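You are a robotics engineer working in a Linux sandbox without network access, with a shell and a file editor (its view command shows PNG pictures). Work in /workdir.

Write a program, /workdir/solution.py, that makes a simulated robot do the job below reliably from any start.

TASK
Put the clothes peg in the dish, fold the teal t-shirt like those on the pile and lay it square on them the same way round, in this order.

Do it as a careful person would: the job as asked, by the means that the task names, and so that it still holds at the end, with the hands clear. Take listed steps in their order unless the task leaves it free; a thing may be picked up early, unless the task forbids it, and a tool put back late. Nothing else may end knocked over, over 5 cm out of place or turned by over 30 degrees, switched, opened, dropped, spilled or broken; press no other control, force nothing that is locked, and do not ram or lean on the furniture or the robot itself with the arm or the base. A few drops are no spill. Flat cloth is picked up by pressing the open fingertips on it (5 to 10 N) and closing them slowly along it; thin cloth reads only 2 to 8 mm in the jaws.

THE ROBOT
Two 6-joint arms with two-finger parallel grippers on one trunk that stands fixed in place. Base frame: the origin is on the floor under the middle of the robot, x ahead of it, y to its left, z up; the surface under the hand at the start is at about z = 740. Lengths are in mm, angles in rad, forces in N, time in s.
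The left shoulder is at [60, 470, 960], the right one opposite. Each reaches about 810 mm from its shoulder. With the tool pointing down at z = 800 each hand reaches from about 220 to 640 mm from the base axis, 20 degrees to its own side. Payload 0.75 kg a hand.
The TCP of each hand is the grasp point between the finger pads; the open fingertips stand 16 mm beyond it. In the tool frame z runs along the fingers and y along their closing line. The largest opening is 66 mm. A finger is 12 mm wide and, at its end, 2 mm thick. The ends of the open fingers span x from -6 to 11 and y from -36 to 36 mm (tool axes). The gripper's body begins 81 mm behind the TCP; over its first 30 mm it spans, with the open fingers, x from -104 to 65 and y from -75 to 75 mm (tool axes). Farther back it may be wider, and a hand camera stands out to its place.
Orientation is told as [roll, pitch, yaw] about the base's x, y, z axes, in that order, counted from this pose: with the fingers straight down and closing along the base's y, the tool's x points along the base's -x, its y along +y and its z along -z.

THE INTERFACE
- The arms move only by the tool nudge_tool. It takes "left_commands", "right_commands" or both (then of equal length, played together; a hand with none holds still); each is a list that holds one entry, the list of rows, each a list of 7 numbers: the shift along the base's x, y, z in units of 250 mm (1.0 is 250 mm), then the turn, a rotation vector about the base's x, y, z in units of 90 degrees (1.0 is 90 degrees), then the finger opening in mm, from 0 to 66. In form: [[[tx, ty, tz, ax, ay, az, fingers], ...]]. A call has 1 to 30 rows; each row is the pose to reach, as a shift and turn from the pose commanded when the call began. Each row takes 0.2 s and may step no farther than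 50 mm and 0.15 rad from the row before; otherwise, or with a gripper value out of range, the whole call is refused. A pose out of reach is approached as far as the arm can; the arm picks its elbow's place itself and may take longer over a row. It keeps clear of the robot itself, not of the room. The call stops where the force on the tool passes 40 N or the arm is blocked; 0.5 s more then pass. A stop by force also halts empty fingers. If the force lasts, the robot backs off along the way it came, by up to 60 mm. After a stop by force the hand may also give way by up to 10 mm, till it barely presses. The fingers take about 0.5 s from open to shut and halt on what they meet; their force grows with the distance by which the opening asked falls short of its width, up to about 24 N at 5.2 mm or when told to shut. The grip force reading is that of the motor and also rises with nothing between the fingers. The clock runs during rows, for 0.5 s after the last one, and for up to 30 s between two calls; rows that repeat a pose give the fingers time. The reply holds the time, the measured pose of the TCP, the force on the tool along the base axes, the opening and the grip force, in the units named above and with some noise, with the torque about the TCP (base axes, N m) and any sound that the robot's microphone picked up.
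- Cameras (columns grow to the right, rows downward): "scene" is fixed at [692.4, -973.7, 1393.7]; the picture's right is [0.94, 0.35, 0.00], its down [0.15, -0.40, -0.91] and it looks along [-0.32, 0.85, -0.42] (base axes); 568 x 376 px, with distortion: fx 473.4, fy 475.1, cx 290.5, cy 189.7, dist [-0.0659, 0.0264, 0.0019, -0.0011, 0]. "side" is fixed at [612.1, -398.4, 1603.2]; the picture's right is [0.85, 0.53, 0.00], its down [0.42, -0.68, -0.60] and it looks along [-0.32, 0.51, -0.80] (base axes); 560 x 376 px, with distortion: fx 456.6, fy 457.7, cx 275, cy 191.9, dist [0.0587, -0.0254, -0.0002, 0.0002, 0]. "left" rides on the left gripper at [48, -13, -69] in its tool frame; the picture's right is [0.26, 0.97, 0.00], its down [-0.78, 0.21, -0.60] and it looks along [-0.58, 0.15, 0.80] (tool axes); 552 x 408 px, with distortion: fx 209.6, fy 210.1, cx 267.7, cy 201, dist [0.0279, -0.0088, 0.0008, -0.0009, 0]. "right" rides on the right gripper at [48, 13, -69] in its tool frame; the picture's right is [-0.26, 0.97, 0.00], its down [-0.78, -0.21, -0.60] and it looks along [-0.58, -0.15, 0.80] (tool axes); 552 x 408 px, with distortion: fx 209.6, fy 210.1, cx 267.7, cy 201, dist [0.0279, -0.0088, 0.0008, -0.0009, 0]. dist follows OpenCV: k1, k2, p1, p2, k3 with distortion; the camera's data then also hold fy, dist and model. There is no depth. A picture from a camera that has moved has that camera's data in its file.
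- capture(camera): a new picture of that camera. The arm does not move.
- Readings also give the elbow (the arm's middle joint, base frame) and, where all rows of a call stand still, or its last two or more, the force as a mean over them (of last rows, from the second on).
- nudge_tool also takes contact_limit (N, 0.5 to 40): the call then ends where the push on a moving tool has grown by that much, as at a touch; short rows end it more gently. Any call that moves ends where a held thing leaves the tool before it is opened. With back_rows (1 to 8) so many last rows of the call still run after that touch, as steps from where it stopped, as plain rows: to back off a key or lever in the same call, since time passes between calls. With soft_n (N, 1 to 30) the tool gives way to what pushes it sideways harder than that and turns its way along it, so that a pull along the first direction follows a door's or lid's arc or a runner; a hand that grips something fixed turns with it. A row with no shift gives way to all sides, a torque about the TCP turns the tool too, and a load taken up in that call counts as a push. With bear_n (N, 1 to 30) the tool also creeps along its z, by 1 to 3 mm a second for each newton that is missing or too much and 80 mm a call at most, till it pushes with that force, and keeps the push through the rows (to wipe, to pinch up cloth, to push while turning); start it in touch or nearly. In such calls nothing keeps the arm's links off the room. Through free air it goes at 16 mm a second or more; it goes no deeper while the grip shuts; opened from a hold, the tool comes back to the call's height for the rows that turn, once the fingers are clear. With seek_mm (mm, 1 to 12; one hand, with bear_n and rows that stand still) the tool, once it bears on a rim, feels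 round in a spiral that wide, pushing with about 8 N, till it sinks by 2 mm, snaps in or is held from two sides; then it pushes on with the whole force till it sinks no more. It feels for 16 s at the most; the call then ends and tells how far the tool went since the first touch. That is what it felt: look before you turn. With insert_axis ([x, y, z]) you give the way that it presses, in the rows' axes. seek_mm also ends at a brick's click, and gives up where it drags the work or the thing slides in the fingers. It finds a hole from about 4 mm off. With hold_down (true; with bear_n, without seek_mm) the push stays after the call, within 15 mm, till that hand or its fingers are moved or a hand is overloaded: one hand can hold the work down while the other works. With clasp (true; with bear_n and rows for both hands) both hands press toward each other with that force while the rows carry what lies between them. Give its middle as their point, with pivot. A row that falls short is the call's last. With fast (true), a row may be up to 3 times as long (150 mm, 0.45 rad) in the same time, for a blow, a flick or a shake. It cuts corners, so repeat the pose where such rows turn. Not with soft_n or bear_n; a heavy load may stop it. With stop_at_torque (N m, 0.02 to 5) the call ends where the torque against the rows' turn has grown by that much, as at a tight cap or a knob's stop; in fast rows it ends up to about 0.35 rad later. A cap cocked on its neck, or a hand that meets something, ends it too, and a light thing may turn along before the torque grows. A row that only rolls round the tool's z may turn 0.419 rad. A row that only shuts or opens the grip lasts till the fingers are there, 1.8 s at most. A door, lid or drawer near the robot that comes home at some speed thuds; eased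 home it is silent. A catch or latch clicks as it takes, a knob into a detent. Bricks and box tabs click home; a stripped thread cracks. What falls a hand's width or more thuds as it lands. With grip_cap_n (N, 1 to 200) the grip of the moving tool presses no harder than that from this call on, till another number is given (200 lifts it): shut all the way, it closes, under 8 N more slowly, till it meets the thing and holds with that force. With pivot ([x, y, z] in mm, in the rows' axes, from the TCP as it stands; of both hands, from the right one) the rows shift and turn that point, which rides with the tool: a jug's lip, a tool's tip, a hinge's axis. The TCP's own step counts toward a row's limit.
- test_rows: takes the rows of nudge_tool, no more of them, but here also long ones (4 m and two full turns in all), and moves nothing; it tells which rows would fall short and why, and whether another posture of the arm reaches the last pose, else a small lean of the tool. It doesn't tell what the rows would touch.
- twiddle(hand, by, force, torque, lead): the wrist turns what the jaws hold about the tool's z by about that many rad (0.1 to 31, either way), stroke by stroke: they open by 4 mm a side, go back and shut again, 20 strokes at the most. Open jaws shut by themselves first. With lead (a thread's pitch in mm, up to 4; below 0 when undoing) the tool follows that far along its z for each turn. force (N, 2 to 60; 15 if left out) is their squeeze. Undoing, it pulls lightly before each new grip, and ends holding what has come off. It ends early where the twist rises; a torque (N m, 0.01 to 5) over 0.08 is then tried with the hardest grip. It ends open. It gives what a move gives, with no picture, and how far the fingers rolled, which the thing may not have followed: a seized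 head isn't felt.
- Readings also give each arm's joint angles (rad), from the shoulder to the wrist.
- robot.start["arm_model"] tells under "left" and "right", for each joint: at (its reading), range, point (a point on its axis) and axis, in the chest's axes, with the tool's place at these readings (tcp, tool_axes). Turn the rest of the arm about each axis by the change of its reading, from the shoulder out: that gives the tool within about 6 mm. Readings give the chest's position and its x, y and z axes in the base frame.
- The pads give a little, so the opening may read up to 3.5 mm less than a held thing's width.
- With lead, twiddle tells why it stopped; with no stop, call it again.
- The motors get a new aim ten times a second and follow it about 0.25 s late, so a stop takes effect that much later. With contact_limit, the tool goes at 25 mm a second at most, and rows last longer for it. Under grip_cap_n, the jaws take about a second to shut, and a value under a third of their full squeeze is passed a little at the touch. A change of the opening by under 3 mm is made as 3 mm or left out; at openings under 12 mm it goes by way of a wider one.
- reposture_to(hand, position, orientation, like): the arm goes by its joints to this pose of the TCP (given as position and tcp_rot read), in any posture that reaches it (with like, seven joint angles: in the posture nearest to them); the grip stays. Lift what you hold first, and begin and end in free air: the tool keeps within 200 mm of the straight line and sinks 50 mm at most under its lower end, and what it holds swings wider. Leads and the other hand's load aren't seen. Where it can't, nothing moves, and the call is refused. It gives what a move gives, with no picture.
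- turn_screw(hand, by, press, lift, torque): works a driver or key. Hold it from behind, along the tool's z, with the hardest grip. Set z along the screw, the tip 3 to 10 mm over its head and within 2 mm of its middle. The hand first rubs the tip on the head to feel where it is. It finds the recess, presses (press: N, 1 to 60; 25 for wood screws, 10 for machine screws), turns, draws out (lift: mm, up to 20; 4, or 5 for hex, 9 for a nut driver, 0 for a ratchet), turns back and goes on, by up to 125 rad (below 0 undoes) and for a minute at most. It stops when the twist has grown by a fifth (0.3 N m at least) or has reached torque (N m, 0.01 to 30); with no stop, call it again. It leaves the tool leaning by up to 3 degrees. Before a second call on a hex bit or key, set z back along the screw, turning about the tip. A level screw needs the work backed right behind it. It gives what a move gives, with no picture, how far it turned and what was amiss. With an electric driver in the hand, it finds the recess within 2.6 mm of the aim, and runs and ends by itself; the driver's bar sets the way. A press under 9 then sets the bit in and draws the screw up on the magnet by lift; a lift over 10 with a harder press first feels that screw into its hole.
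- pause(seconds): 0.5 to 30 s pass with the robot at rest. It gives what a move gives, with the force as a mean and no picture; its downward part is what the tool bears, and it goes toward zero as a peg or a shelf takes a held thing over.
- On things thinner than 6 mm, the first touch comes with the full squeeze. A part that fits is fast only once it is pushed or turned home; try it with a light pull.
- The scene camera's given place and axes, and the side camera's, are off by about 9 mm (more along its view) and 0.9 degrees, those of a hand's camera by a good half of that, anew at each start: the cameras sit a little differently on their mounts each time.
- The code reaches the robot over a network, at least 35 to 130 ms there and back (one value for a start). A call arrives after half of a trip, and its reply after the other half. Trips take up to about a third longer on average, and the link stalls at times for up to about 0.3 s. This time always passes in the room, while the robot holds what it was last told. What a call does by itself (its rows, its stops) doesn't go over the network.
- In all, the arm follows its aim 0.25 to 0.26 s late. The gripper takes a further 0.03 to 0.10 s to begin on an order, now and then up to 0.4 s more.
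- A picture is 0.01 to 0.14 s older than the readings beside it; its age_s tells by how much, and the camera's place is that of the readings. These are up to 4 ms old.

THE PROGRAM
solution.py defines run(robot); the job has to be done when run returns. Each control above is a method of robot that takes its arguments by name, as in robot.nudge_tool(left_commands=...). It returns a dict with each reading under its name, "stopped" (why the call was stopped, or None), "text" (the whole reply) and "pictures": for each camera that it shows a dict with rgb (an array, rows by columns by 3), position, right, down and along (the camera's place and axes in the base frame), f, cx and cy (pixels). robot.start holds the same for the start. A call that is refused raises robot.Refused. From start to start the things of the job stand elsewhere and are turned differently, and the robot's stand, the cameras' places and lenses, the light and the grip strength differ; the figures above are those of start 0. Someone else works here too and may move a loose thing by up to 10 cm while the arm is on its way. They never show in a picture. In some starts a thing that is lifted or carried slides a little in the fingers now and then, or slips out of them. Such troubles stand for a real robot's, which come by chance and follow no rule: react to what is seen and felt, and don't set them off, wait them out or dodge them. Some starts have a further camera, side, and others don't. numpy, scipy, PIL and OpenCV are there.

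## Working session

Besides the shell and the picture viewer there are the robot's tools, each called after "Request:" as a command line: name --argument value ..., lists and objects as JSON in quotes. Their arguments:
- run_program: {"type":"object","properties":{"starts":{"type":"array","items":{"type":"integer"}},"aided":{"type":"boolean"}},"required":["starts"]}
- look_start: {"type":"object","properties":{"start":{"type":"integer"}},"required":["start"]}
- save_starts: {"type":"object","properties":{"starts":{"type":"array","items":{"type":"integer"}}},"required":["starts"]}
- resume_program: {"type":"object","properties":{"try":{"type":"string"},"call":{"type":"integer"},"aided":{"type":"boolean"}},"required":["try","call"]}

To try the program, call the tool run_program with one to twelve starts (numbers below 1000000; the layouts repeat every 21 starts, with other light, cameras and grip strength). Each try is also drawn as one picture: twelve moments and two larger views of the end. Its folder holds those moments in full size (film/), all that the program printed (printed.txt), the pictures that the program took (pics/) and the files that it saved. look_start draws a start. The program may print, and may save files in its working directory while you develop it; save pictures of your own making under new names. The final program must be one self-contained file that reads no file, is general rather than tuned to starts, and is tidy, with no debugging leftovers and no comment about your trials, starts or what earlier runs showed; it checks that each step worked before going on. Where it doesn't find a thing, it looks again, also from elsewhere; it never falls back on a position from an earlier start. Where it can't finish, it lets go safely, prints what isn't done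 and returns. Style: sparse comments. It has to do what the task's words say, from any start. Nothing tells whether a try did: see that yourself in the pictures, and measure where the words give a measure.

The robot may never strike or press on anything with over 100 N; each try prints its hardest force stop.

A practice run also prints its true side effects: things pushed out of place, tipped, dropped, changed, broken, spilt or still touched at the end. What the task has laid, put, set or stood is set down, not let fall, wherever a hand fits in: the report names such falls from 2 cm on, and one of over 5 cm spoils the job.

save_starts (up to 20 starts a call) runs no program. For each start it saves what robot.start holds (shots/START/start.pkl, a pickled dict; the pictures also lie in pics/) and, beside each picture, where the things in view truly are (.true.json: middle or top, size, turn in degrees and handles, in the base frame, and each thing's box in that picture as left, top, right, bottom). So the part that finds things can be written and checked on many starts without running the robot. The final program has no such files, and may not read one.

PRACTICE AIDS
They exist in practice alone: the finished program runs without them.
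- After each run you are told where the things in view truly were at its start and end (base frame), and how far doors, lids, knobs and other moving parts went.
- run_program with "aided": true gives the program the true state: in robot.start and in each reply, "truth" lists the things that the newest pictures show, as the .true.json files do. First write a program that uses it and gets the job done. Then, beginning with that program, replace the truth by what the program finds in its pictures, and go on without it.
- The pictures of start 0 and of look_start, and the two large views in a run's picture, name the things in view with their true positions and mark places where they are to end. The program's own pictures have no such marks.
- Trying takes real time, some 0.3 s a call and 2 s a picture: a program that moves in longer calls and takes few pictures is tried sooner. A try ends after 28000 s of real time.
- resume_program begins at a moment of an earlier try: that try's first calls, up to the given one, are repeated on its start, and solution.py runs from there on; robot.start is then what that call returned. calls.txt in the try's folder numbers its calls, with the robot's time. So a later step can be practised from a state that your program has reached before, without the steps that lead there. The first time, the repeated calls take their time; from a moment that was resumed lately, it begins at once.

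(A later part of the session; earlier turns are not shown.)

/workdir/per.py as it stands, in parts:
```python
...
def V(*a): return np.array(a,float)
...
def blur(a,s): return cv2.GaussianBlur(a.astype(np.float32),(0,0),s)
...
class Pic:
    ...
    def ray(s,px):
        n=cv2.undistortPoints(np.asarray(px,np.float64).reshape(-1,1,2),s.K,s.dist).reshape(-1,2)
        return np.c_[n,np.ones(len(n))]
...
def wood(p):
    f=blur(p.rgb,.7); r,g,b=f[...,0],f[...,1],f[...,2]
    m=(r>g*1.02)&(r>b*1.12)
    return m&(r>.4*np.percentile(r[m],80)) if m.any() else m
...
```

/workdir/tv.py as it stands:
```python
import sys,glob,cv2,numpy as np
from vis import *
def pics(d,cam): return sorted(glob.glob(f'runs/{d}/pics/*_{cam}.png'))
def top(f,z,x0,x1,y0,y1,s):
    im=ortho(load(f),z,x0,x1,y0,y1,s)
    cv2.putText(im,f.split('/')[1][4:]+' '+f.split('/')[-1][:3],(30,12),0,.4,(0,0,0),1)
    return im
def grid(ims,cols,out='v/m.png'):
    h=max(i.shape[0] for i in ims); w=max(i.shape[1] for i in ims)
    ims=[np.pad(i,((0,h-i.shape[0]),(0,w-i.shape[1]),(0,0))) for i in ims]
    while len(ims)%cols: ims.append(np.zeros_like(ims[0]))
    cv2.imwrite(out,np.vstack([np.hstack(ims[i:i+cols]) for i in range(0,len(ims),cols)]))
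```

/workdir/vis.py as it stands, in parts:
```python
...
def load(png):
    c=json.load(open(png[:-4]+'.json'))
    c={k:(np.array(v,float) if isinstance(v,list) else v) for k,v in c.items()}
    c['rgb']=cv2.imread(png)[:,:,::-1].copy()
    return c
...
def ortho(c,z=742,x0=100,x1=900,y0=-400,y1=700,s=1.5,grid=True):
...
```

```bash
cd /workdir; python3 - <<'E'
import glob,numpy as np
R=[]
for f in glob.glob('runs/008_*/stat.txt'):
    for l in open(f):
        a=l.split(); R.append([a[0]=='left']+[float(x) for x in a[1:]])
R=np.array(R,float); n='left i w step bear dep roll F zc ok g0 g'.split(); c={k:R[:,i] for i,k in enumerate(n)}
print(len(R),np.histogram(c['g'],np.arange(0,7.1,.5))[0])
def st(m): g=c['g'][m]; return f"n={m.sum()} zero={np.mean(g<.5):.2f} low={np.mean((g>=.5)&(g<2.3)):.2f} ok={np.mean(g>=2.3):.2f} F={c['F'][m].mean():.0f} cut={1-c['ok'][m].mean():.2f}"
for k in ('left','w','step','bear','roll'):
    for v in np.unique(c[k]): print(k,v,st(c[k]==v))
for v in np.unique(c['dep']): print('dep',v,st((c['dep']==v)&(c['bear']==0)))
for a,b in((0,6),(6,9),(9,13),(13,40)): print('F',a,st((c['F']>=a)&(c['F']<b)))
for a,b in((0,4),(4,8),(8,12)): print('i',a,st((c['i']>=a)&(c['i']<b)))
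print(R[c['g']<2.3].round(2).tolist())
E
```

```text
144 [17  0  3  9 19 26 31 14 10  8  5  1  0  0]
left 0.0 n=72 zero=0.10 low=0.17 ok=0.74 F=11 cut=0.07
left 1.0 n=72 zero=0.14 low=0.15 ok=0.71 F=13 cut=0.07
w 22.0 n=48 zero=0.21 low=0.35 ok=0.44 F=11 cut=0.04
w 34.0 n=48 zero=0.08 low=0.10 ok=0.81 F=12 cut=0.08
w 48.0 n=48 zero=0.06 low=0.02 ok=0.92 F=13 cut=0.08
step 3.5 n=62 zero=0.08 low=0.19 ok=0.73 F=11 cut=0.10
step 7.0 n=82 zero=0.15 low=0.13 ok=0.72 F=12 cut=0.05
bear 0.0 n=112 zero=0.08 low=0.15 ok=0.77 F=12 cut=0.09
bear 1.0 n=32 zero=0.25 low=0.19 ok=0.56 F=10 cut=0.00
roll -0.06 n=47 zero=0.15 low=0.21 ok=0.64 F=12 cut=0.02
roll 0.0 n=62 zero=0.08 low=0.13 ok=0.79 F=12 cut=0.15
roll 0.06 n=35 zero=0.14 low=0.14 ok=0.71 F=12 cut=0.00
dep 7.0 n=34 zero=0.09 low=0.21 ok=0.71 F=7 cut=0.12
dep 13.0 n=42 zero=0.10 low=0.19 ok=0.71 F=13 cut=0.10
dep 21.0 n=36 zero=0.06 low=0.06 ok=0.89 F=17 cut=0.06
F 0 n=15 zero=0.00 low=0.33 ok=0.67 F=4 cut=0.20
F 6 n=31 zero=0.19 low=0.29 ok=0.52 F=8 cut=0.03
F 9 n=44 zero=0.16 low=0.11 ok=0.73 F=11 cut=0.00
F 13 n=53 zero=0.06 low=0.08 ok=0.87 F=18 cut=0.11
i 0 n=48 zero=0.10 low=0.17 ok=0.73 F=12 cut=0.04
i 4 n=48 zero=0.04 low=0.15 ok=0.81 F=12 cut=0.08
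i 8 n=48 zero=0.21 low=0.17 ok=0.62 F=12 cut=0.08
[[0.0, 4.0, 22.0, 7.0, 0.0, 21.0, -0.06, 25.5, 742.0, 1.0, 7.1, 0.0], [1.0, 7.0, 22.0, 3.5, 0.0, 7.0, 0.06, 10.5, 742.0, 1.0, 0.0, 0.0], [1.0, 8.0, 34.0, 7.0, 1.0, 7.0, 0.0, 11.2, 743.0, 1.0, 1.5, 1.5], [1.0, 11.0, 34.0, 7.0, 0.0, 13.0, 0.0, 18.8, 741.0, 1.0, 0.0, 0.0], [0.0, 0.0, 22.0, 7.0, 0.0, 7.0, 0.0, 7.0, 743.0, 1.0, 0.0, 0.0], [0.0, 6.0, 22.0, 3.5, 0.0, 13.0, 0.0, 6.4, 743.0, 1.0, 1.9, 1.9], [1.0, 9.0, 22.0, 3.5, 1.0, 13.0, -0.06, 9.9, 744.0, 1.0, 0.0, 0.0], [0.0, 9.0, 22.0, 3.5, 1.0, 21.0, 0.06, 10.3, 743.0, 1.0, 0.0, 0.0], [1.0, 11.0, 48.0, 7.0, 0.0, 21.0, 0.0, 16.8, 742.0, 1.0, 0.0, 0.0], [1.0, 0.0, 22.0, 7.0, 1.0, 7.0, -0.06, 9.5, 742.0, 1.0, 0.0, 0.0], [0.0, 0.0, 22.0, 7.0, 1.0, 7.0, -0.06, 7.5, 743.0, 1.0, 0.0, 0.0], [1.0, 1.0, 34.0, 7.0, 1.0, 7.0, 0.06, 8.0, 742.0, 1.0, 0.0, 0.0], [1.0, 3.0, 22.0, 3.5, 0.0, 13.0, 0.06, 8.8, 742.0, 1.0, 2.3, 2.1], [0.0, 3.0, 22.0, 3.5, 0.0, 13.0, 0.06, 6.6, 745.0, 1.0, 1.1, 1.1], [0.0, 6.0, 22.0, 3.5, 0.0, 7.0, 0.0, 5.4, 747.0, 0.0, 8.4, 2.1], [1.0, 8.0, 48.0, 3.5, 0.0, 7.0, 0.0, -0.9, 744.0, 1.0, 0.0, 0.0], [0.0, 8.0, 48.0, 3.5, 0.0, 13.0, 0.0, 2.4, 743.0, 1.0, 2.1, 2.1], [1.0, 9.0, 22.0, 3.5, 0.0, 13.0, -0.06, 8.8, 742.0, 1.0, 1.5, 1.5], [1.0, 10.0, 34.0, 7.0, 0.0, 13.0, 0.06, 7.8, 742.0, 1.0, 0.0, 0.0], [1.0, 11.0, 48.0, 7.0, 1.0, 13.0, -0.06, 7.2, 740.0, 1.0, 0.0, 0.0], [1.0, 0.0, 34.0, 7.0, 0.0, 21.0, -0.06, 24.6, 742.0, 1.0, 6.0, 2.1], [0.0, 0.0, 34.0, 7.0, 0.0, 21.0, -0.06, 19.6, 741.0, 1.0, 2.1, 2.1], [1.0, 2.0, 22.0, 7.0, 0.0, 7.0, 0.06, 8.7, 745.0, 1.0, 2.1, 2.1], [0.0, 3.0, 34.0, 7.0, 0.0, 13.0, -0.06, 11.5, 742.0, 1.0, 0.0, 0.0], [0.0, 5.0, 22.0, 7.0, 1.0, 13.0, 0.06, 9.2, 741.0, 1.0, 2.1, 2.1], [0.0, 8.0, 22.0, 7.0, 1.0, 7.0, 0.06, 7.2, 741.0, 1.0, 0.0, 0.0], [0.0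, 11.0, 22.0, 3.5, 1.0, 21.0, -0.06, 10.4, 742.0, 1.0, 1.5, 0.0], [0.0, 2.0, 22.0, 3.5, 0.0, 7.0, -0.06, 4.9, 741.0, 1.0, 1.7, 1.4], [1.0, 5.0, 22.0, 3.5, 1.0, 13.0, 0.0, 8.6, 743.0, 1.0, 2.0, 1.7], [0.0, 5.0, 22.0, 3.5, 1.0, 7.0, -0.06, 7.8, 741.0, 1.0, 2.0, 2.0], [1.0, 6.0, 34.0, 3.5, 0.0, 7.0, -0.06, 11.4, 743.0, 1.0, 2.2, 2.2], [1.0, 8.0, 22.0, 7.0, 0.0, 7.0, 0.06, 2.8, 742.0, 1.0, 1.4, 1.4], [0.0, 8.0, 22.0, 7.0, 0.0, 13.0, 0.0, 6.8, 740.0, 1.0, 1.7, 1.7], [0.0, 11.0, 22.0, 3.5, 1.0, 13.0, -0.06, 10.4, 747.0, 1.0, 2.0, 2.0], [1.0, 0.0, 34.0, 7.0, 0.0, 13.0, -0.06, 18.8, 742.0, 1.0, 2.1, 2.1], [0.0, 2.0, 22.0, 3.5, 0.0, 7.0, -0.06, 6.4, 745.0, 1.0, 4.6, 1.9], [1.0, 5.0, 22.0, 7.0, 0.0, 13.0, 0.0, 16.1, 742.0, 1.0, 4.0, 1.7], [1.0, 8.0, 22.0, 7.0, 0.0, 13.0, 0.0, 11.8, 742.0, 1.0, 0.0, 0.0], [0.0, 8.0, 22.0, 7.0, 0.0, 7.0, 0.0, 2.2, 747.0, 1.0, 1.7, 1.7], [1.0, 11.0, 22.0, 7.0, 1.0, 13.0, -0.06, 9.8, 741.0, 1.0, 1.7, 1.5]]
```

```bash
cd /workdir; python3 - <<'E'
from tv import *
ims=[]
for k,h in ((0,'left'),(1,'left'),(2,'left'),(0,'right'),(1,'right'),(2,'right')):
    im=cv2.imread(f'shots/{k}/pics/000_{h}.png')[0:230,110:430]
    ims.append(cv2.resize(im,None,fx=1.5,fy=1.5,interpolation=cv2.INTER_CUBIC))
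import json
row=[]
for k in range(20):
    T=[t for t in json.load(open(f'shots/{k}/pics/000_scene.true.json'))['things'] if t['name']=='clothes peg']
    if not T: continue
    x,y,_=T[0]['centre']; x=int(x);y=int(y)
    row.append(ortho(load(f'shots/{k}/pics/000_scene.png'),748,x-100,x+100,y-100,y+100,1.4,False))
grid(ims,3); a=cv2.imread('v/m.png'); grid(row,10); b=cv2.imread('v/m.png'); grid([a[:,:1440]],1)
cv2.imwrite('v/m.png',np.vstack([a[:,:b.shape[1]],b]))
E
```

```text
(no output)
```

View /workdir/v/m.png

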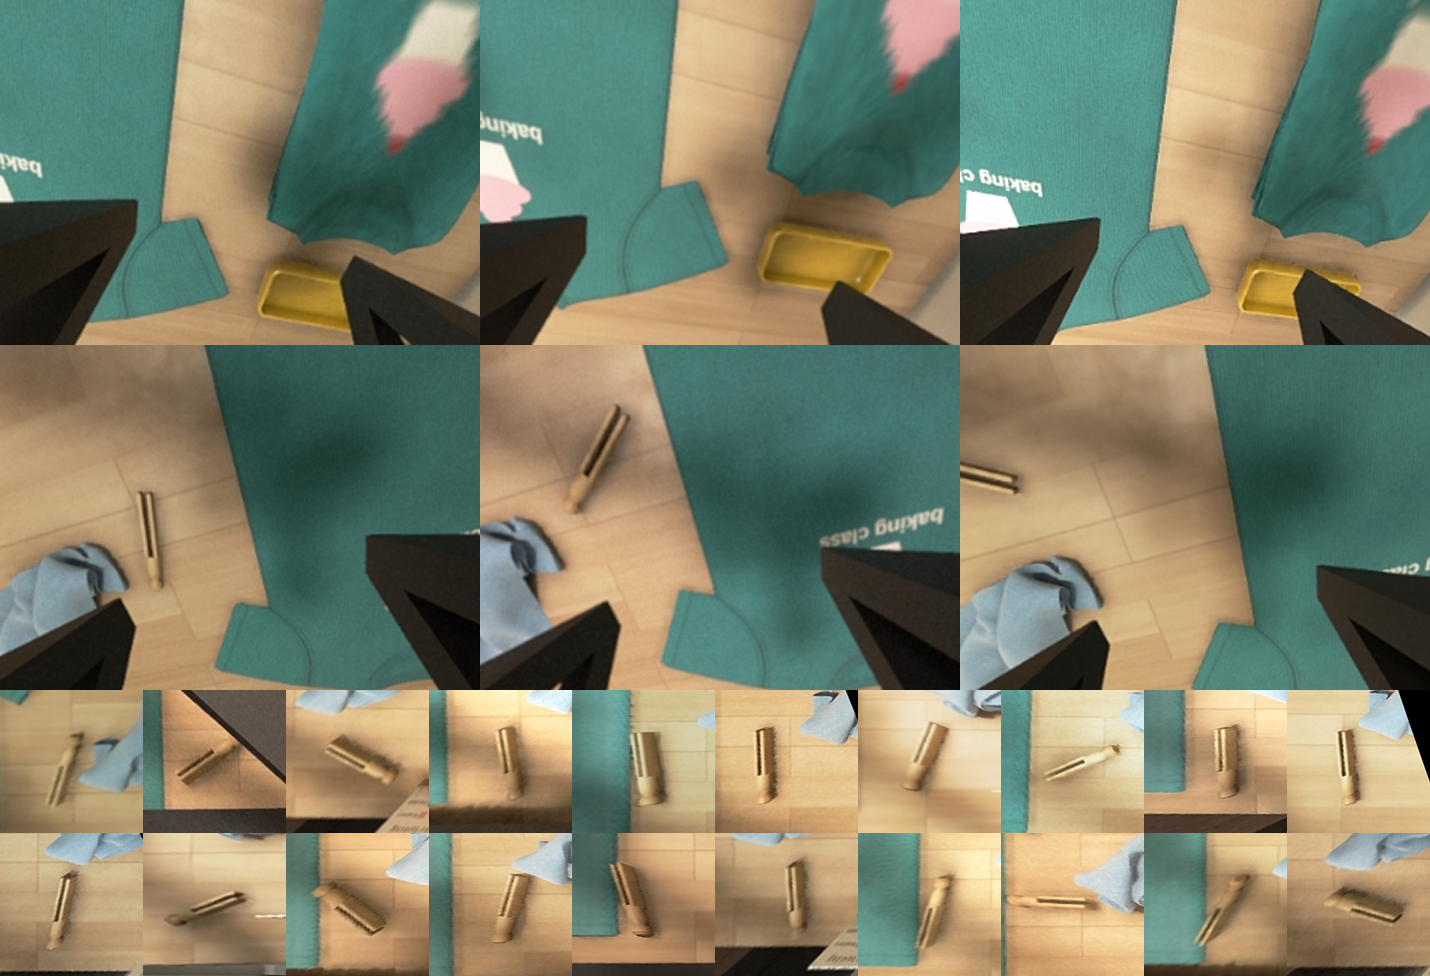

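```bash
cd /workdir; cat >> per.py <<'E'
def mount(h):
    sg=1 if h=='left' else -1
    u,_,vt=np.linalg.svd(np.array([[.26*sg,.97,0],[-.78,.21*sg,-.6],[-.58,.15*sg,.8]]).T)
    return V(48,-13*sg,-69),u@vt
def tips(p,h,gap=66):
    c,A=mount(h); v=blur(p.rgb.max(-1),.7); w=wood(p)
    if w.sum()<2000: return None
    dark=cv2.morphologyEx((v<.3*np.percentile(v[w],70)+4).astype(np.uint8),cv2.MORPH_OPEN,np.ones((3,3),np.uint8))
    out=[]
    for s in (-1,1):
        q=(V(11,s*gap/2,16)-c)@A; e=np.rint((p.K@q/q[2])[:2]).astype(int)
        win=dark[e[1]-32:e[1]+45,e[0]-38:e[0]+39]
        n,lab=cv2.connectedComponents(win)
        low=lab[-1]; low=low[low>0]
        if not len(low): return None
        y,x=np.nonzero(lab==np.bincount(low).argmax())
        sc=-y-s*x*.8; k=sc>=sc.max()-1
        px=V(x[k].mean()-38,y[k].mean()-32)
        if abs(px).max()>30: return None
        out.append(px+e)
    return np.array(out)
def offset(p,h,px,corner=(11,33,16)):
    c,A=mount(h); d=p.ray(px)@A.T; d/=np.linalg.norm(d,axis=1)[:,None]
    N=np.eye(3)*.002; b=np.zeros(3)
    for s,u in zip((-1,1),d):
        Pm=np.eye(3)-np.outer(u,u); N+=Pm; b+=Pm@(V(corner[0],s*corner[1],corner[2])-c)
    return np.linalg.solve(N,b)
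E
python3 - <<'E'
from per import *
from tv import *
for h in('left','right'):
    O=[]
    for k in range(20):
        p=Pic(load(f'shots/{k}/pics/000_{h}.png')); t=tips(p,h)
        O.append(offset(p,h,t) if t is not None else [np.nan]*3)
    O=np.array(O); print(h,np.nanmean(O,0).round(1),np.nanstd(O,0).round(1),np.isnan(O[:,0]).sum(),np.nanmax(abs(O),0).round())
for s in (0,31,76,155):
    o=[]
    for f in pics(f'007_start{s}','left'):
        p=Pic(load(f))
        if p.pos[2]>900:
            t=tips(p,'left'); o.append(None if t is None else offset(p,'left',t).round(1).tolist())
    print(s,o)
E
```

```text
left [2.1 1.  3.4] [4.1 2.4 6.1] 0 [12.  5. 14.]
right [ 1.9 -1.   1.8] [5.  2.2 4.2] 0 [10.  5. 10.]
0 [[-0.9, -0.6, -0.1], [-1.2, -0.1, 0.9], None, None, [-0.9, -0.6, -0.1]]
31 [[1.7, 4.4, 2.0], [1.8, 4.4, 2.5], None, None, [1.3, 4.4, 2.4]]
76 [[-4.8, -0.7, 17.1], [-5.1, 0.7, 19.7], None, None, None]
155 [[0.0, -0.3, 8.8], [-0.6, 0.3, 10.1], [-0.2, -0.3, 9.0], None, [0.1, -0.3, 8.5]]
```

```bash
cd /workdir; cat > c_geo.py <<'E'
"""Peg into the dish, then fold the t-shirt and lay it on the pile."""
import cv2
import numpy as np
from scipy.optimize import least_squares, minimize
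from scipy.spatial.transform import Rotation

PI = np.pi
HANDS = ("left", "right")
SIDE = {"left": 1, "right": -1}
TABLE = 740.0
OPEN = 66.0
TIP = np.array([2.5, 0.0, 16.0])
DOWN = np.diag([-1.0, 1.0, -1.0])


def vec(*a):
    return np.array(a, float)


def unit(v):
    return v / np.linalg.norm(v)


def heading(a):
    return vec(np.cos(a), np.sin(a), 0)


def turn(*v):
    return Rotation.from_rotvec(np.ravel(v)).as_matrix()


def rotvec(R):
    return Rotation.from_matrix(R).as_rotvec()


def wrap(a, period=2 * PI):
    return (a + period / 2) % period - period / 2


def at(p, height):
    return vec(p[0], p[1], TABLE + height)


def place(pose, u, v, height=0.0):
    """Base-frame point at (u, v) of a thing that lies at pose (x, y, yaw)."""
    return at(pose, height) + heading(pose[2]) * u + heading(pose[2] + PI / 2) * v


def local(pose, p):
    c, s = np.cos(pose[2]), np.sin(pose[2])
    return (np.asarray(p)[..., :2] - pose[:2]) @ np.array([[c, -s], [s, c]])


def mirrored(half):
    return np.array(half + [(u, -v) for u, v in half[::-1] if v], float)


# Outlines in mm: u runs toward the collar, v to the left.
SHIRT = mirrored([(0, 166), (261, 166), (249, 206), (338, 260), (408, 142), (448, 54), (438, 30), (434, 0)])
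PILE = mirrored([(-114, 94), (96, 94), (114, 54), (104, 30), (100, 0)])
DISH = mirrored([(-75, 35), (75, 35)])
PILE_HEIGHT, DISH_HEIGHT = 42.0, 30.0


E
cat > c_vis.py <<'E'
# ---------------------------------------------------------------- pictures

def blur(a, sigma):
    return cv2.GaussianBlur(a.astype(np.float32), (0, 0), sigma)


def morph(mask, op, r):
    disc = cv2.getStructuringElement(cv2.MORPH_ELLIPSE, (2 * r + 1, 2 * r + 1))
    return cv2.morphologyEx(mask.astype(np.uint8), op, disc) > 0


def nearest_rotation(columns):
    u, _, vt = np.linalg.svd(np.array(columns, float).T)
    return u @ vt


def camera_mount(hand):
    s = SIDE[hand]
    axes = nearest_rotation([[0.26 * s, 0.97, 0], [-0.78, 0.21 * s, -0.6], [-0.58, 0.15 * s, 0.8]])
    return vec(48, -13 * s, -69), axes


class Picture:
    def __init__(self, data, hand=None):
        self.rgb = np.asarray(data["rgb"])
        self.hand = hand
        self.eye = vec(*data["position"])
        self.axes = nearest_rotation([data["right"], data["down"], data["along"]])
        self.K = np.array([[data["f"], 0, data["cx"]], [0, data.get("fy", data["f"]), data["cy"]], [0, 0, 1.0]])
        self.dist = vec(*data.get("dist", [0] * 5))
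        self.pivot = self.eye
        self.free = np.ones(self.rgb.shape[:2], bool)
        if hand:
            seat, axes = camera_mount(hand)
            self.tool = self.axes @ axes.T
            self.pivot = self.eye - self.tool @ seat
        r, g, b = np.moveaxis(blur(self.rgb, 0.7), -1, 0)
        warm = (r > 1.02 * g) & (r > 1.12 * b)
        self.light = np.percentile(r[warm], 75) if warm.sum() > 1500 else 170.0
        self.wood = warm & (r > 0.36 * self.light)
        self.teal = (0.6 * g + 0.4 * b - r > 4 + 0.02 * g) & (g > 0.92 * b) & (g > 1.14 * r)
        self.yellow = warm & (b < 0.36 * r) & (g > 0.66 * r) & (r > 0.3 * self.light)

    def rays(self, px):
        n = cv2.undistortPoints(np.asarray(px, float).reshape(-1, 1, 2), self.K, self.dist).reshape(-1, 2)
        return np.c_[n, np.ones(len(n))] @ self.axes.T

    def ground(self, px, height):
        return hit(self.eye, self.rays(px), height)

    def project(self, points):
        q = (points - self.eye) @ self.axes
        x, y = np.moveaxis(q[..., :2] / np.maximum(q[..., 2:], 1.0), -1, 0)
        r2 = x * x + y * y
        k1, k2, p1, p2, k3 = self.dist
        g = 1 + r2 * (k1 + r2 * (k2 + r2 * k3))
        u = x * g + 2 * p1 * x * y + p2 * (r2 + 2 * x * x)
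        v = y * g + 2 * p2 * x * y + p1 * (r2 + 2 * y * y)
        px = np.stack([u, v], -1) * np.diag(self.K)[:2] + self.K[:2, 2]
        return np.where((r2 < 3.2)[..., None], px, -99).astype(np.float32)

    def sample(self, image, points):
        px = self.project(points)
        return cv2.remap(image.astype(np.float32), px[..., 0], px[..., 1], cv2.INTER_LINEAR)

    def correct(self, rotation, shift):
        self.eye = self.pivot + rotation @ (self.eye + self.tool @ shift - self.pivot)
        self.axes = rotation @ self.axes

    def fingertips(self, shift):
        seat, axes = camera_mount(self.hand)
        corners = np.array([vec(9, s * 33 - SIDE[self.hand], 13.5) for s in (-1, 1)]) - seat
        q = (corners - shift) @ axes @ self.K.T
        return corners, q[:, :2] / q[:, 2:]

    def mask_fingers(self, shift):
        """Marks what the wide-open fingers hide."""
        s = SIDE[self.hand]
        shapes = ([(7, -7), (-320, -4), (-320, 300), (-150, 300), (9, 26)],
                  [(0, -9), (260, 105), (260, 300), (42, 300), (-15, 16)])
        hidden = np.zeros(self.free.shape, np.uint8)
        for tip, shape in zip(self.fingertips(shift)[1][::s], shapes):
            cv2.fillPoly(hidden, [np.int32(tip + np.array(shape) * (s, 1))], 1)
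        self.free = hidden == 0

    def rim(self, mask):
        """Rays through a mask's border, and through points just outside it."""
        mask = morph(mask, cv2.MORPH_OPEN, 1)
        lines = cv2.findContours(mask.astype(np.uint8), cv2.RETR_EXTERNAL, cv2.CHAIN_APPROX_NONE)[0]
        q = np.vstack([c[::2, 0] for c in lines if len(c) > 30] + [np.zeros((1, 2), int)])
        soft = blur(mask, 2)
        n = -np.c_[cv2.Sobel(soft, -1, 1, 0)[q[:, 1], q[:, 0]], cv2.Sobel(soft, -1, 0, 1)[q[:, 1], q[:, 0]]]
        n /= np.linalg.norm(n, axis=1, keepdims=True) + 1e-9
        inside = ((q > 4) & (q < np.array(mask.shape[::-1]) - 5)).all(1)
        q, n = q[inside], n[inside]
        x, y = np.rint(q + 4 * n).astype(int).T
        keep = self.free[y, x] & self.free[q[:, 1], q[:, 0]] & self.wood[y, x]
        q, n = q[keep] + 0.5 * n[keep], n[keep]
        if len(q) < 10:
            return np.zeros((0, 3)), np.zeros((0, 3))
        return self.rays(q), self.rays(q + np.c_[-n[:, 1], n[:, 0]])


def hit(eye, rays, height):
    return eye + rays * (TABLE + height - eye[2]) / np.minimum(rays[:, 2:], -1e-3)


def mount_shift(pic):
    """How far a hand camera sits off its seat (tool axes), from where it sees the open fingertips."""
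    corners, expected = pic.fingertips(np.zeros(3))
    dark = morph(blur(pic.rgb.max(-1), 0.7) < 0.3 * pic.light + 4, cv2.MORPH_OPEN, 1).astype(np.uint8)
    normal, moment = 0.002 * np.eye(3), np.zeros(3)
    for s, corner, (u, v) in zip((-1, 1), corners, np.rint(expected).astype(int)):
        labels = cv2.connectedComponents(dark[v - 36:v + 48, u - 42:u + 43])[1]
        low = labels[-1][labels[-1] > 0]
        if not len(low):
            return None
        y, x = np.nonzero(labels == np.bincount(low).argmax())
        out = -y - 0.8 * s * x
        found = np.c_[x - 42, y - 36][out >= out.max() - 1].mean(0)
        if np.abs(found).max() > 33:
            return None
        ray = unit(pic.rays(found + (u, v))[0] @ pic.tool)
        across = np.eye(3) - np.outer(ray, ray)
        normal += across
        moment += across @ corner
    return np.linalg.solve(normal, moment)


def grain_turn(pic):
    """Turn about the base's x and z that makes the table's grain run straight along y."""
    seen = morph(pic.wood & pic.free & ~pic.yellow, cv2.MORPH_ERODE, 3)
    log = np.log(pic.rgb.sum(-1) + 20.0)
    fine, coarse = (blur(log * seen, s) / np.maximum(blur(seen, s), 1e-3) for s in (0.7, 2.5))
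    grain = np.clip(fine - coarse, -0.04, 0.04)
    seen = morph(seen, cv2.MORPH_ERODE, 2)
    y, x = np.nonzero(seen)
    if len(x) < 12000:
        return None
    rays = pic.rays(np.c_[x, y])
    steep = rays[:, 2] < -0.3 * np.linalg.norm(rays, axis=1)
    x, y, rays = x[steep], y[steep], rays[steep]
    gx, gy = cv2.Sobel(grain, -1, 1, 0) * seen, cv2.Sobel(grain, -1, 0, 1) * seen
    a, b, c = (blur(m, 5)[y, x] for m in (gx * gx, gx * gy, gy * gy))
    lined = np.hypot(a - c, 2 * b) > 0.6 * (a + c)
    if lined.sum() < 1500:
        return None
    angle = 0.5 * np.arctan2(2 * b, a - c)[lined]
    n = np.cross(rays[lined], np.c_[-np.sin(angle), np.cos(angle), 0 * angle] @ pic.axes.T)
    n /= np.linalg.norm(n, axis=1, keepdims=True)
    slope, w = np.c_[-n[:, 2], n[:, 0]], np.zeros(2)
    for spread in (0.12, 0.08, 0.05, 0.03, 0.03):
        miss = n[:, 1] + slope @ w
        weighted = slope.T / (1 + (miss / spread) ** 2) ** 2
        w -= np.linalg.solve(weighted @ slope + 0.01 * np.eye(2), weighted @ miss)
    values = grain[y, x] / grain[y, x].std()

    def smear(w, step):
        d = rays @ turn(w[0], 0, w[1]).T
        band = np.arctan2(d[:, 0], -d[:, 2]) / step
        band -= band.min()
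        i, f = np.r_[band, band + 1].astype(int), np.r_[1 - band % 1, band % 1]
        return -np.sum(np.bincount(i, f * np.tile(values, 2)) ** 2 / (np.bincount(i, f) + 30))

    for step in (0.008, 0.004):
        simplex = w + 2 * step * np.array([[0, 0], [1, 0], [0, 1]])
        best = minimize(smear, w, (step,), "Nelder-Mead", options=dict(initial_simplex=simplex, xatol=3e-4, fatol=50))
        w = best.x
    return w if -best.fun > 0.08 * len(values) and np.abs(w).max() < 0.2 else None


def search(pics, colour, outline, height, yaws, taken=()):
    """Rough pose (x, y, yaw) of an outline among the patches of a colour, or None."""
    cell, size = 6.0, 50
    xs, ys = np.arange(-200, 1150, cell), np.arange(-900, 1100, cell)
    grid = np.stack(np.meshgrid(xs, ys, [TABLE + height], indexing="ij"), -1)[:, :, 0]
    yes, no = np.zeros((2,) + grid.shape[:2], np.float32)
    for pic in pics:
        weight = 3.0 if pic.hand else 1.0
        mask = getattr(pic, colour)
        yes += weight * pic.sample(mask & pic.free, grid)
        no += weight * pic.sample(pic.wood & ~mask & pic.free, grid)
    votes = (yes - no) / (yes + no + 0.3)
    for pose, shape in taken:
        corners = np.array([place(pose, *q)[:2] for q in shape])
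        cv2.fillPoly(votes, [np.int32((corners - (xs[0], ys[0]))[:, ::-1] / cell)], -0.3)
    middle = (outline.max(0) + outline.min(0)) / 2
    best = (0.35, None)
    for yaw in yaws:
        corners = np.array([place((0, 0, yaw), *q)[:2] for q in outline - middle])
        inner = np.zeros((2 * size + 1,) * 2, np.float32)
        cv2.fillPoly(inner, [np.int32(np.rint(corners[:, ::-1] / cell + size))], 1)
        ring = morph(inner, cv2.MORPH_DILATE, 4) - inner
        score = cv2.filter2D(votes, -1, 0.75 * inner / inner.sum() - 0.25 * ring / ring.sum())
        i, j = np.unravel_index(score.argmax(), score.shape)
        if score[i, j] > best[0]:
            best = (score[i, j], vec(*place((xs[i], ys[j], yaw), *-middle)[:2], yaw))
    return best[1]


def fit(pic, colour, outline, heights, guess, reach=30.0, focus=None):
    """Pose of an outline that best meets a colour's border in a picture, or None.

    The camera's tilt is fitted with it. With focus (a point, a radius) only the border near there counts.
    """
    rays, beside = pic.rim(getattr(pic, colour))
    edges = np.roll(outline, -1, 0) - outline
    lengths = np.linalg.norm(edges, axis=1)
    normals = np.c_[-edges[:, 1], edges[:, 0]] / lengths[:, None]
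    middle = outline.mean(0) if focus is None else local(guess, focus[0])
    centre = place(guess, *middle)

    def pose_of(x):
        return vec(*place((*(centre[:2] + x[:2]), guess[2] + x[2]), *-middle)[:2], guess[2] + x[2])

    def points(x, rays, height):
        tilt = turn(x[3], x[4], 0)
        eye = pic.pivot + tilt @ (pic.eye - pic.pivot) + (0, 0, x[5])
        return local(pose_of(x), hit(eye, rays @ tilt.T, height))

    x = np.zeros(6)
    prior = vec(reach, reach, 0.15, 0.02, 0.045, 3)
    for gate in (1.6 * reach, reach, 0.6 * reach, 10, 6, 5):
        low = points(x, rays, heights[0])
        along = points(x, beside, heights[0]) - low
        outward = np.c_[-along[:, 1], along[:, 0]] / (np.linalg.norm(along, axis=1, keepdims=True) + 1e-9)
        offsets = np.array([points(x, rays, h)[:, None] - outline for h in heights])
        level = (offsets * normals).sum(-1).argmin(0)
        offset = np.take_along_axis(offsets, level[None, ..., None], 0)[0]
        share = np.clip((offset * edges).sum(-1) / lengths ** 2, 0, 1)
        gap = np.linalg.norm(offset - share[..., None] * edges, axis=-1) + 1e3 * (outward @ normals.T < 0.6)
        keep = gap.min(1) < gate
        if focus is not None:
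            keep &= np.linalg.norm(low - middle, axis=1) < focus[1]
        if keep.sum() < 25:
            return None
        edge = gap.argmin(1)[keep]
        height = np.array(heights)[level[keep, edge]][:, None]
        noise = 2 + 0.012 * np.linalg.norm(hit(pic.eye, rays[keep], 0) - pic.eye, axis=1)

        def misses(x):
            return ((points(x, rays[keep], height) - outline[edge]) * normals[edge]).sum(1)

        def residuals(x):
            e = misses(x)
            return np.r_[e / noise / (1 + (3 * e / gate) ** 2) ** 0.25, x / prior]

        x = least_squares(residuals, x, x_scale=prior, max_nfev=15).x
    spread = np.linalg.eigvalsh(normals[edge].T @ normals[edge])[0]
    return pose_of(x) if spread > 4 else None


E
cat > t2.py <<'E'
exec(open('c_geo.py').read()+open('c_vis.py').read())
from vis import load,ortho
from tv import pics,grid
import json,time,sys
def P(f,h=None,sh=None,w=None):
    p=Picture(load(f),h)
    if h:
        s=mount_shift(p) if sh is None else sh
        p.sh=s; s=np.zeros(3) if s is None else s
        p.mask_fingers(s); p.w=grain_turn(p) if w is None else w
        p.correct(np.eye(3) if p.w is None else turn(p.w[0],0,p.w[1]),s)
    return p
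def truth(k):
    T=[]
    for c in('side','scene','left','right'): T+=json.load(open(f'shots/{k}/pics/000_{c}.true.json'))['things']
    g=lambda n:[t for t in T if t['name']==n]
    s=g('teal t-shirt')[0]; p=max(g('folded teal t-shirt'),key=lambda t:t['centre'][2]); d=g('dish')[0]; e=g('clothes peg')[0]
    return vec(s['neck'][0]-434,s['neck'][1],0),vec(*p['centre'][:2],np.radians(p['yaw']+90)),vec(*d['centre'][:2],np.radians(d['yaw'])),vec(*e['centre'][:2],np.radians(e['yaw']))
def e(a,b,per=2*PI): return 'None' if a is None else f'{a[0]-b[0]:.0f},{a[1]-b[1]:.0f},{np.degrees(wrap(a[2]-b[2],per)):.0f}'
if __name__=='__main__':
  for k in range(20):
    d=f'shots/{k}/pics/000_'; t0=time.time()
    ps=[P(d+'scene.png'),P(d+'left.png','left'),P(d+'right.png','right')]
    S,Pl,Ds,_=truth(k)
    s=search(ps,'teal',SHIRT,2,np.arange(-.5,.51,.1))
    p=search(ps,'teal',PILE,25,np.arange(-.5,.51,.1),[(s,SHIRT)])
    q=search(ps,'yellow',DISH,20,np.arange(0,PI,.2))
    print(k,e(s,S),e(p,Pl),e(q,Ds,PI),'|',e(fit(ps[1],'teal',SHIRT,[3],s),S),e(fit(ps[2],'teal',SHIRT,[3],s),S),p is not None and e(fit(ps[1],'teal',PILE,[4,34],p),Pl),q is not None and e(fit(ps[1],'yellow',DISH,[3,30],q),Ds,PI),[x.w is not None and x.sh is not None for x in ps[1:]],round(time.time()-t0,1))
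E
python3 t2.py
```

```text
0 -19,0,0 -21,8,-0 -19,2,2 | -9,2,-0 2,-4,0 -38,25,-5 -8,8,3 [True, True] 0.8
1 13,12,0 -11,2,2 -5,-4,-10 | -3,-5,-0 2,11,-0 -25,16,-2 1,3,-4 [True, True] 0.8
2 -1,-4,0 -2,4,3 -13,-2,-10 | -7,-1,-0 1,-2,0 -30,23,-4 -14,1,-2 [True, True] 0.8
3 1,-2,0 1,0,3 7,0,2 | 7,-4,0 1,7,-0 -6,6,5 19,9,-2 [True, True] 0.7
4 -1,0,0 -11,-1,2 -1,2,2 | 4,-1,-0 3,3,0 9,24,-3 None [True, True] 0.7
5 11,0,0 -11,-3,7 -7,2,2 | -9,1,0 7,1,0 -25,7,1 -0,6,1 [True, True] 0.8
6 11,12,0 -2,16,6 5,32,-10 | 18,9,3 0,-3,-0 -27,30,4 -0,38,-2 [True, True] 0.9
7 5,-6,0 5,-1,2 11,-4,2 | 4,-8,0 2,-0,-0 17,14,-3 17,3,4 [True, True] 0.8
8 -13,0,0 -11,9,-3 None | 2,5,-0 -8,-2,0 -1,28,-5 False [True, True] 0.7
9 -13,-6,0 -4,-9,4 -1,8,2 | -5,-1,-0 7,-8,0 -23,7,-0 13,4,0 [True, True] 0.9
10 -7,6,0 -8,0,5 -7,2,2 | -3,-3,0 6,5,-0 -16,12,-2 20,3,0 [True, True] 0.8
11 -7,12,0 -14,8,-2 -13,8,2 | -6,2,1 -2,7,0 -19,16,-1 -8,15,1 [True, True] 0.9
12 -11,6,0 1,-22,10 7,2,2 | 1,-2,0 -3,-4,0 -8,2,3 18,8,0 [True, True] 0.8
13 7,0,0 0,-4,3 1,-10,2 | 2,3,-0 7,-1,0 -13,13,2 17,10,1 [True, True] 0.8
14 5,0,0 -2,4,-5 11,2,-10 | 5,-0,-0 4,-0,-0 -3,26,-5 10,6,-0 [True, True] 0.8
15 -1,-4,0 -8,0,-7 -1,-2,2 | -2,-10,-0 5,5,-0 2,13,-4 2,2,2 [True, True] 0.9
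16 -13,0,0 -5,2,1 -7,2,2 | -5,2,0 1,-2,0 -25,18,-1 8,11,-1 [True, True] 0.7
17 -1,6,0 -11,9,-1 5,8,-10 | -3,2,-0 3,2,0 -29,23,-4 -13,6,-3 [True, True] 0.9
18 -11,-6,0 -16,4,4 -17,-4,2 | -6,-1,-0 -1,2,0 -39,24,-2 6,7,0 [True, True] 1.0
19 11,-6,0 -3,-3,0 5,2,2 | 3,2,-0 3,5,-0 -16,8,1 26,5,2 [True, True] 1.0
```

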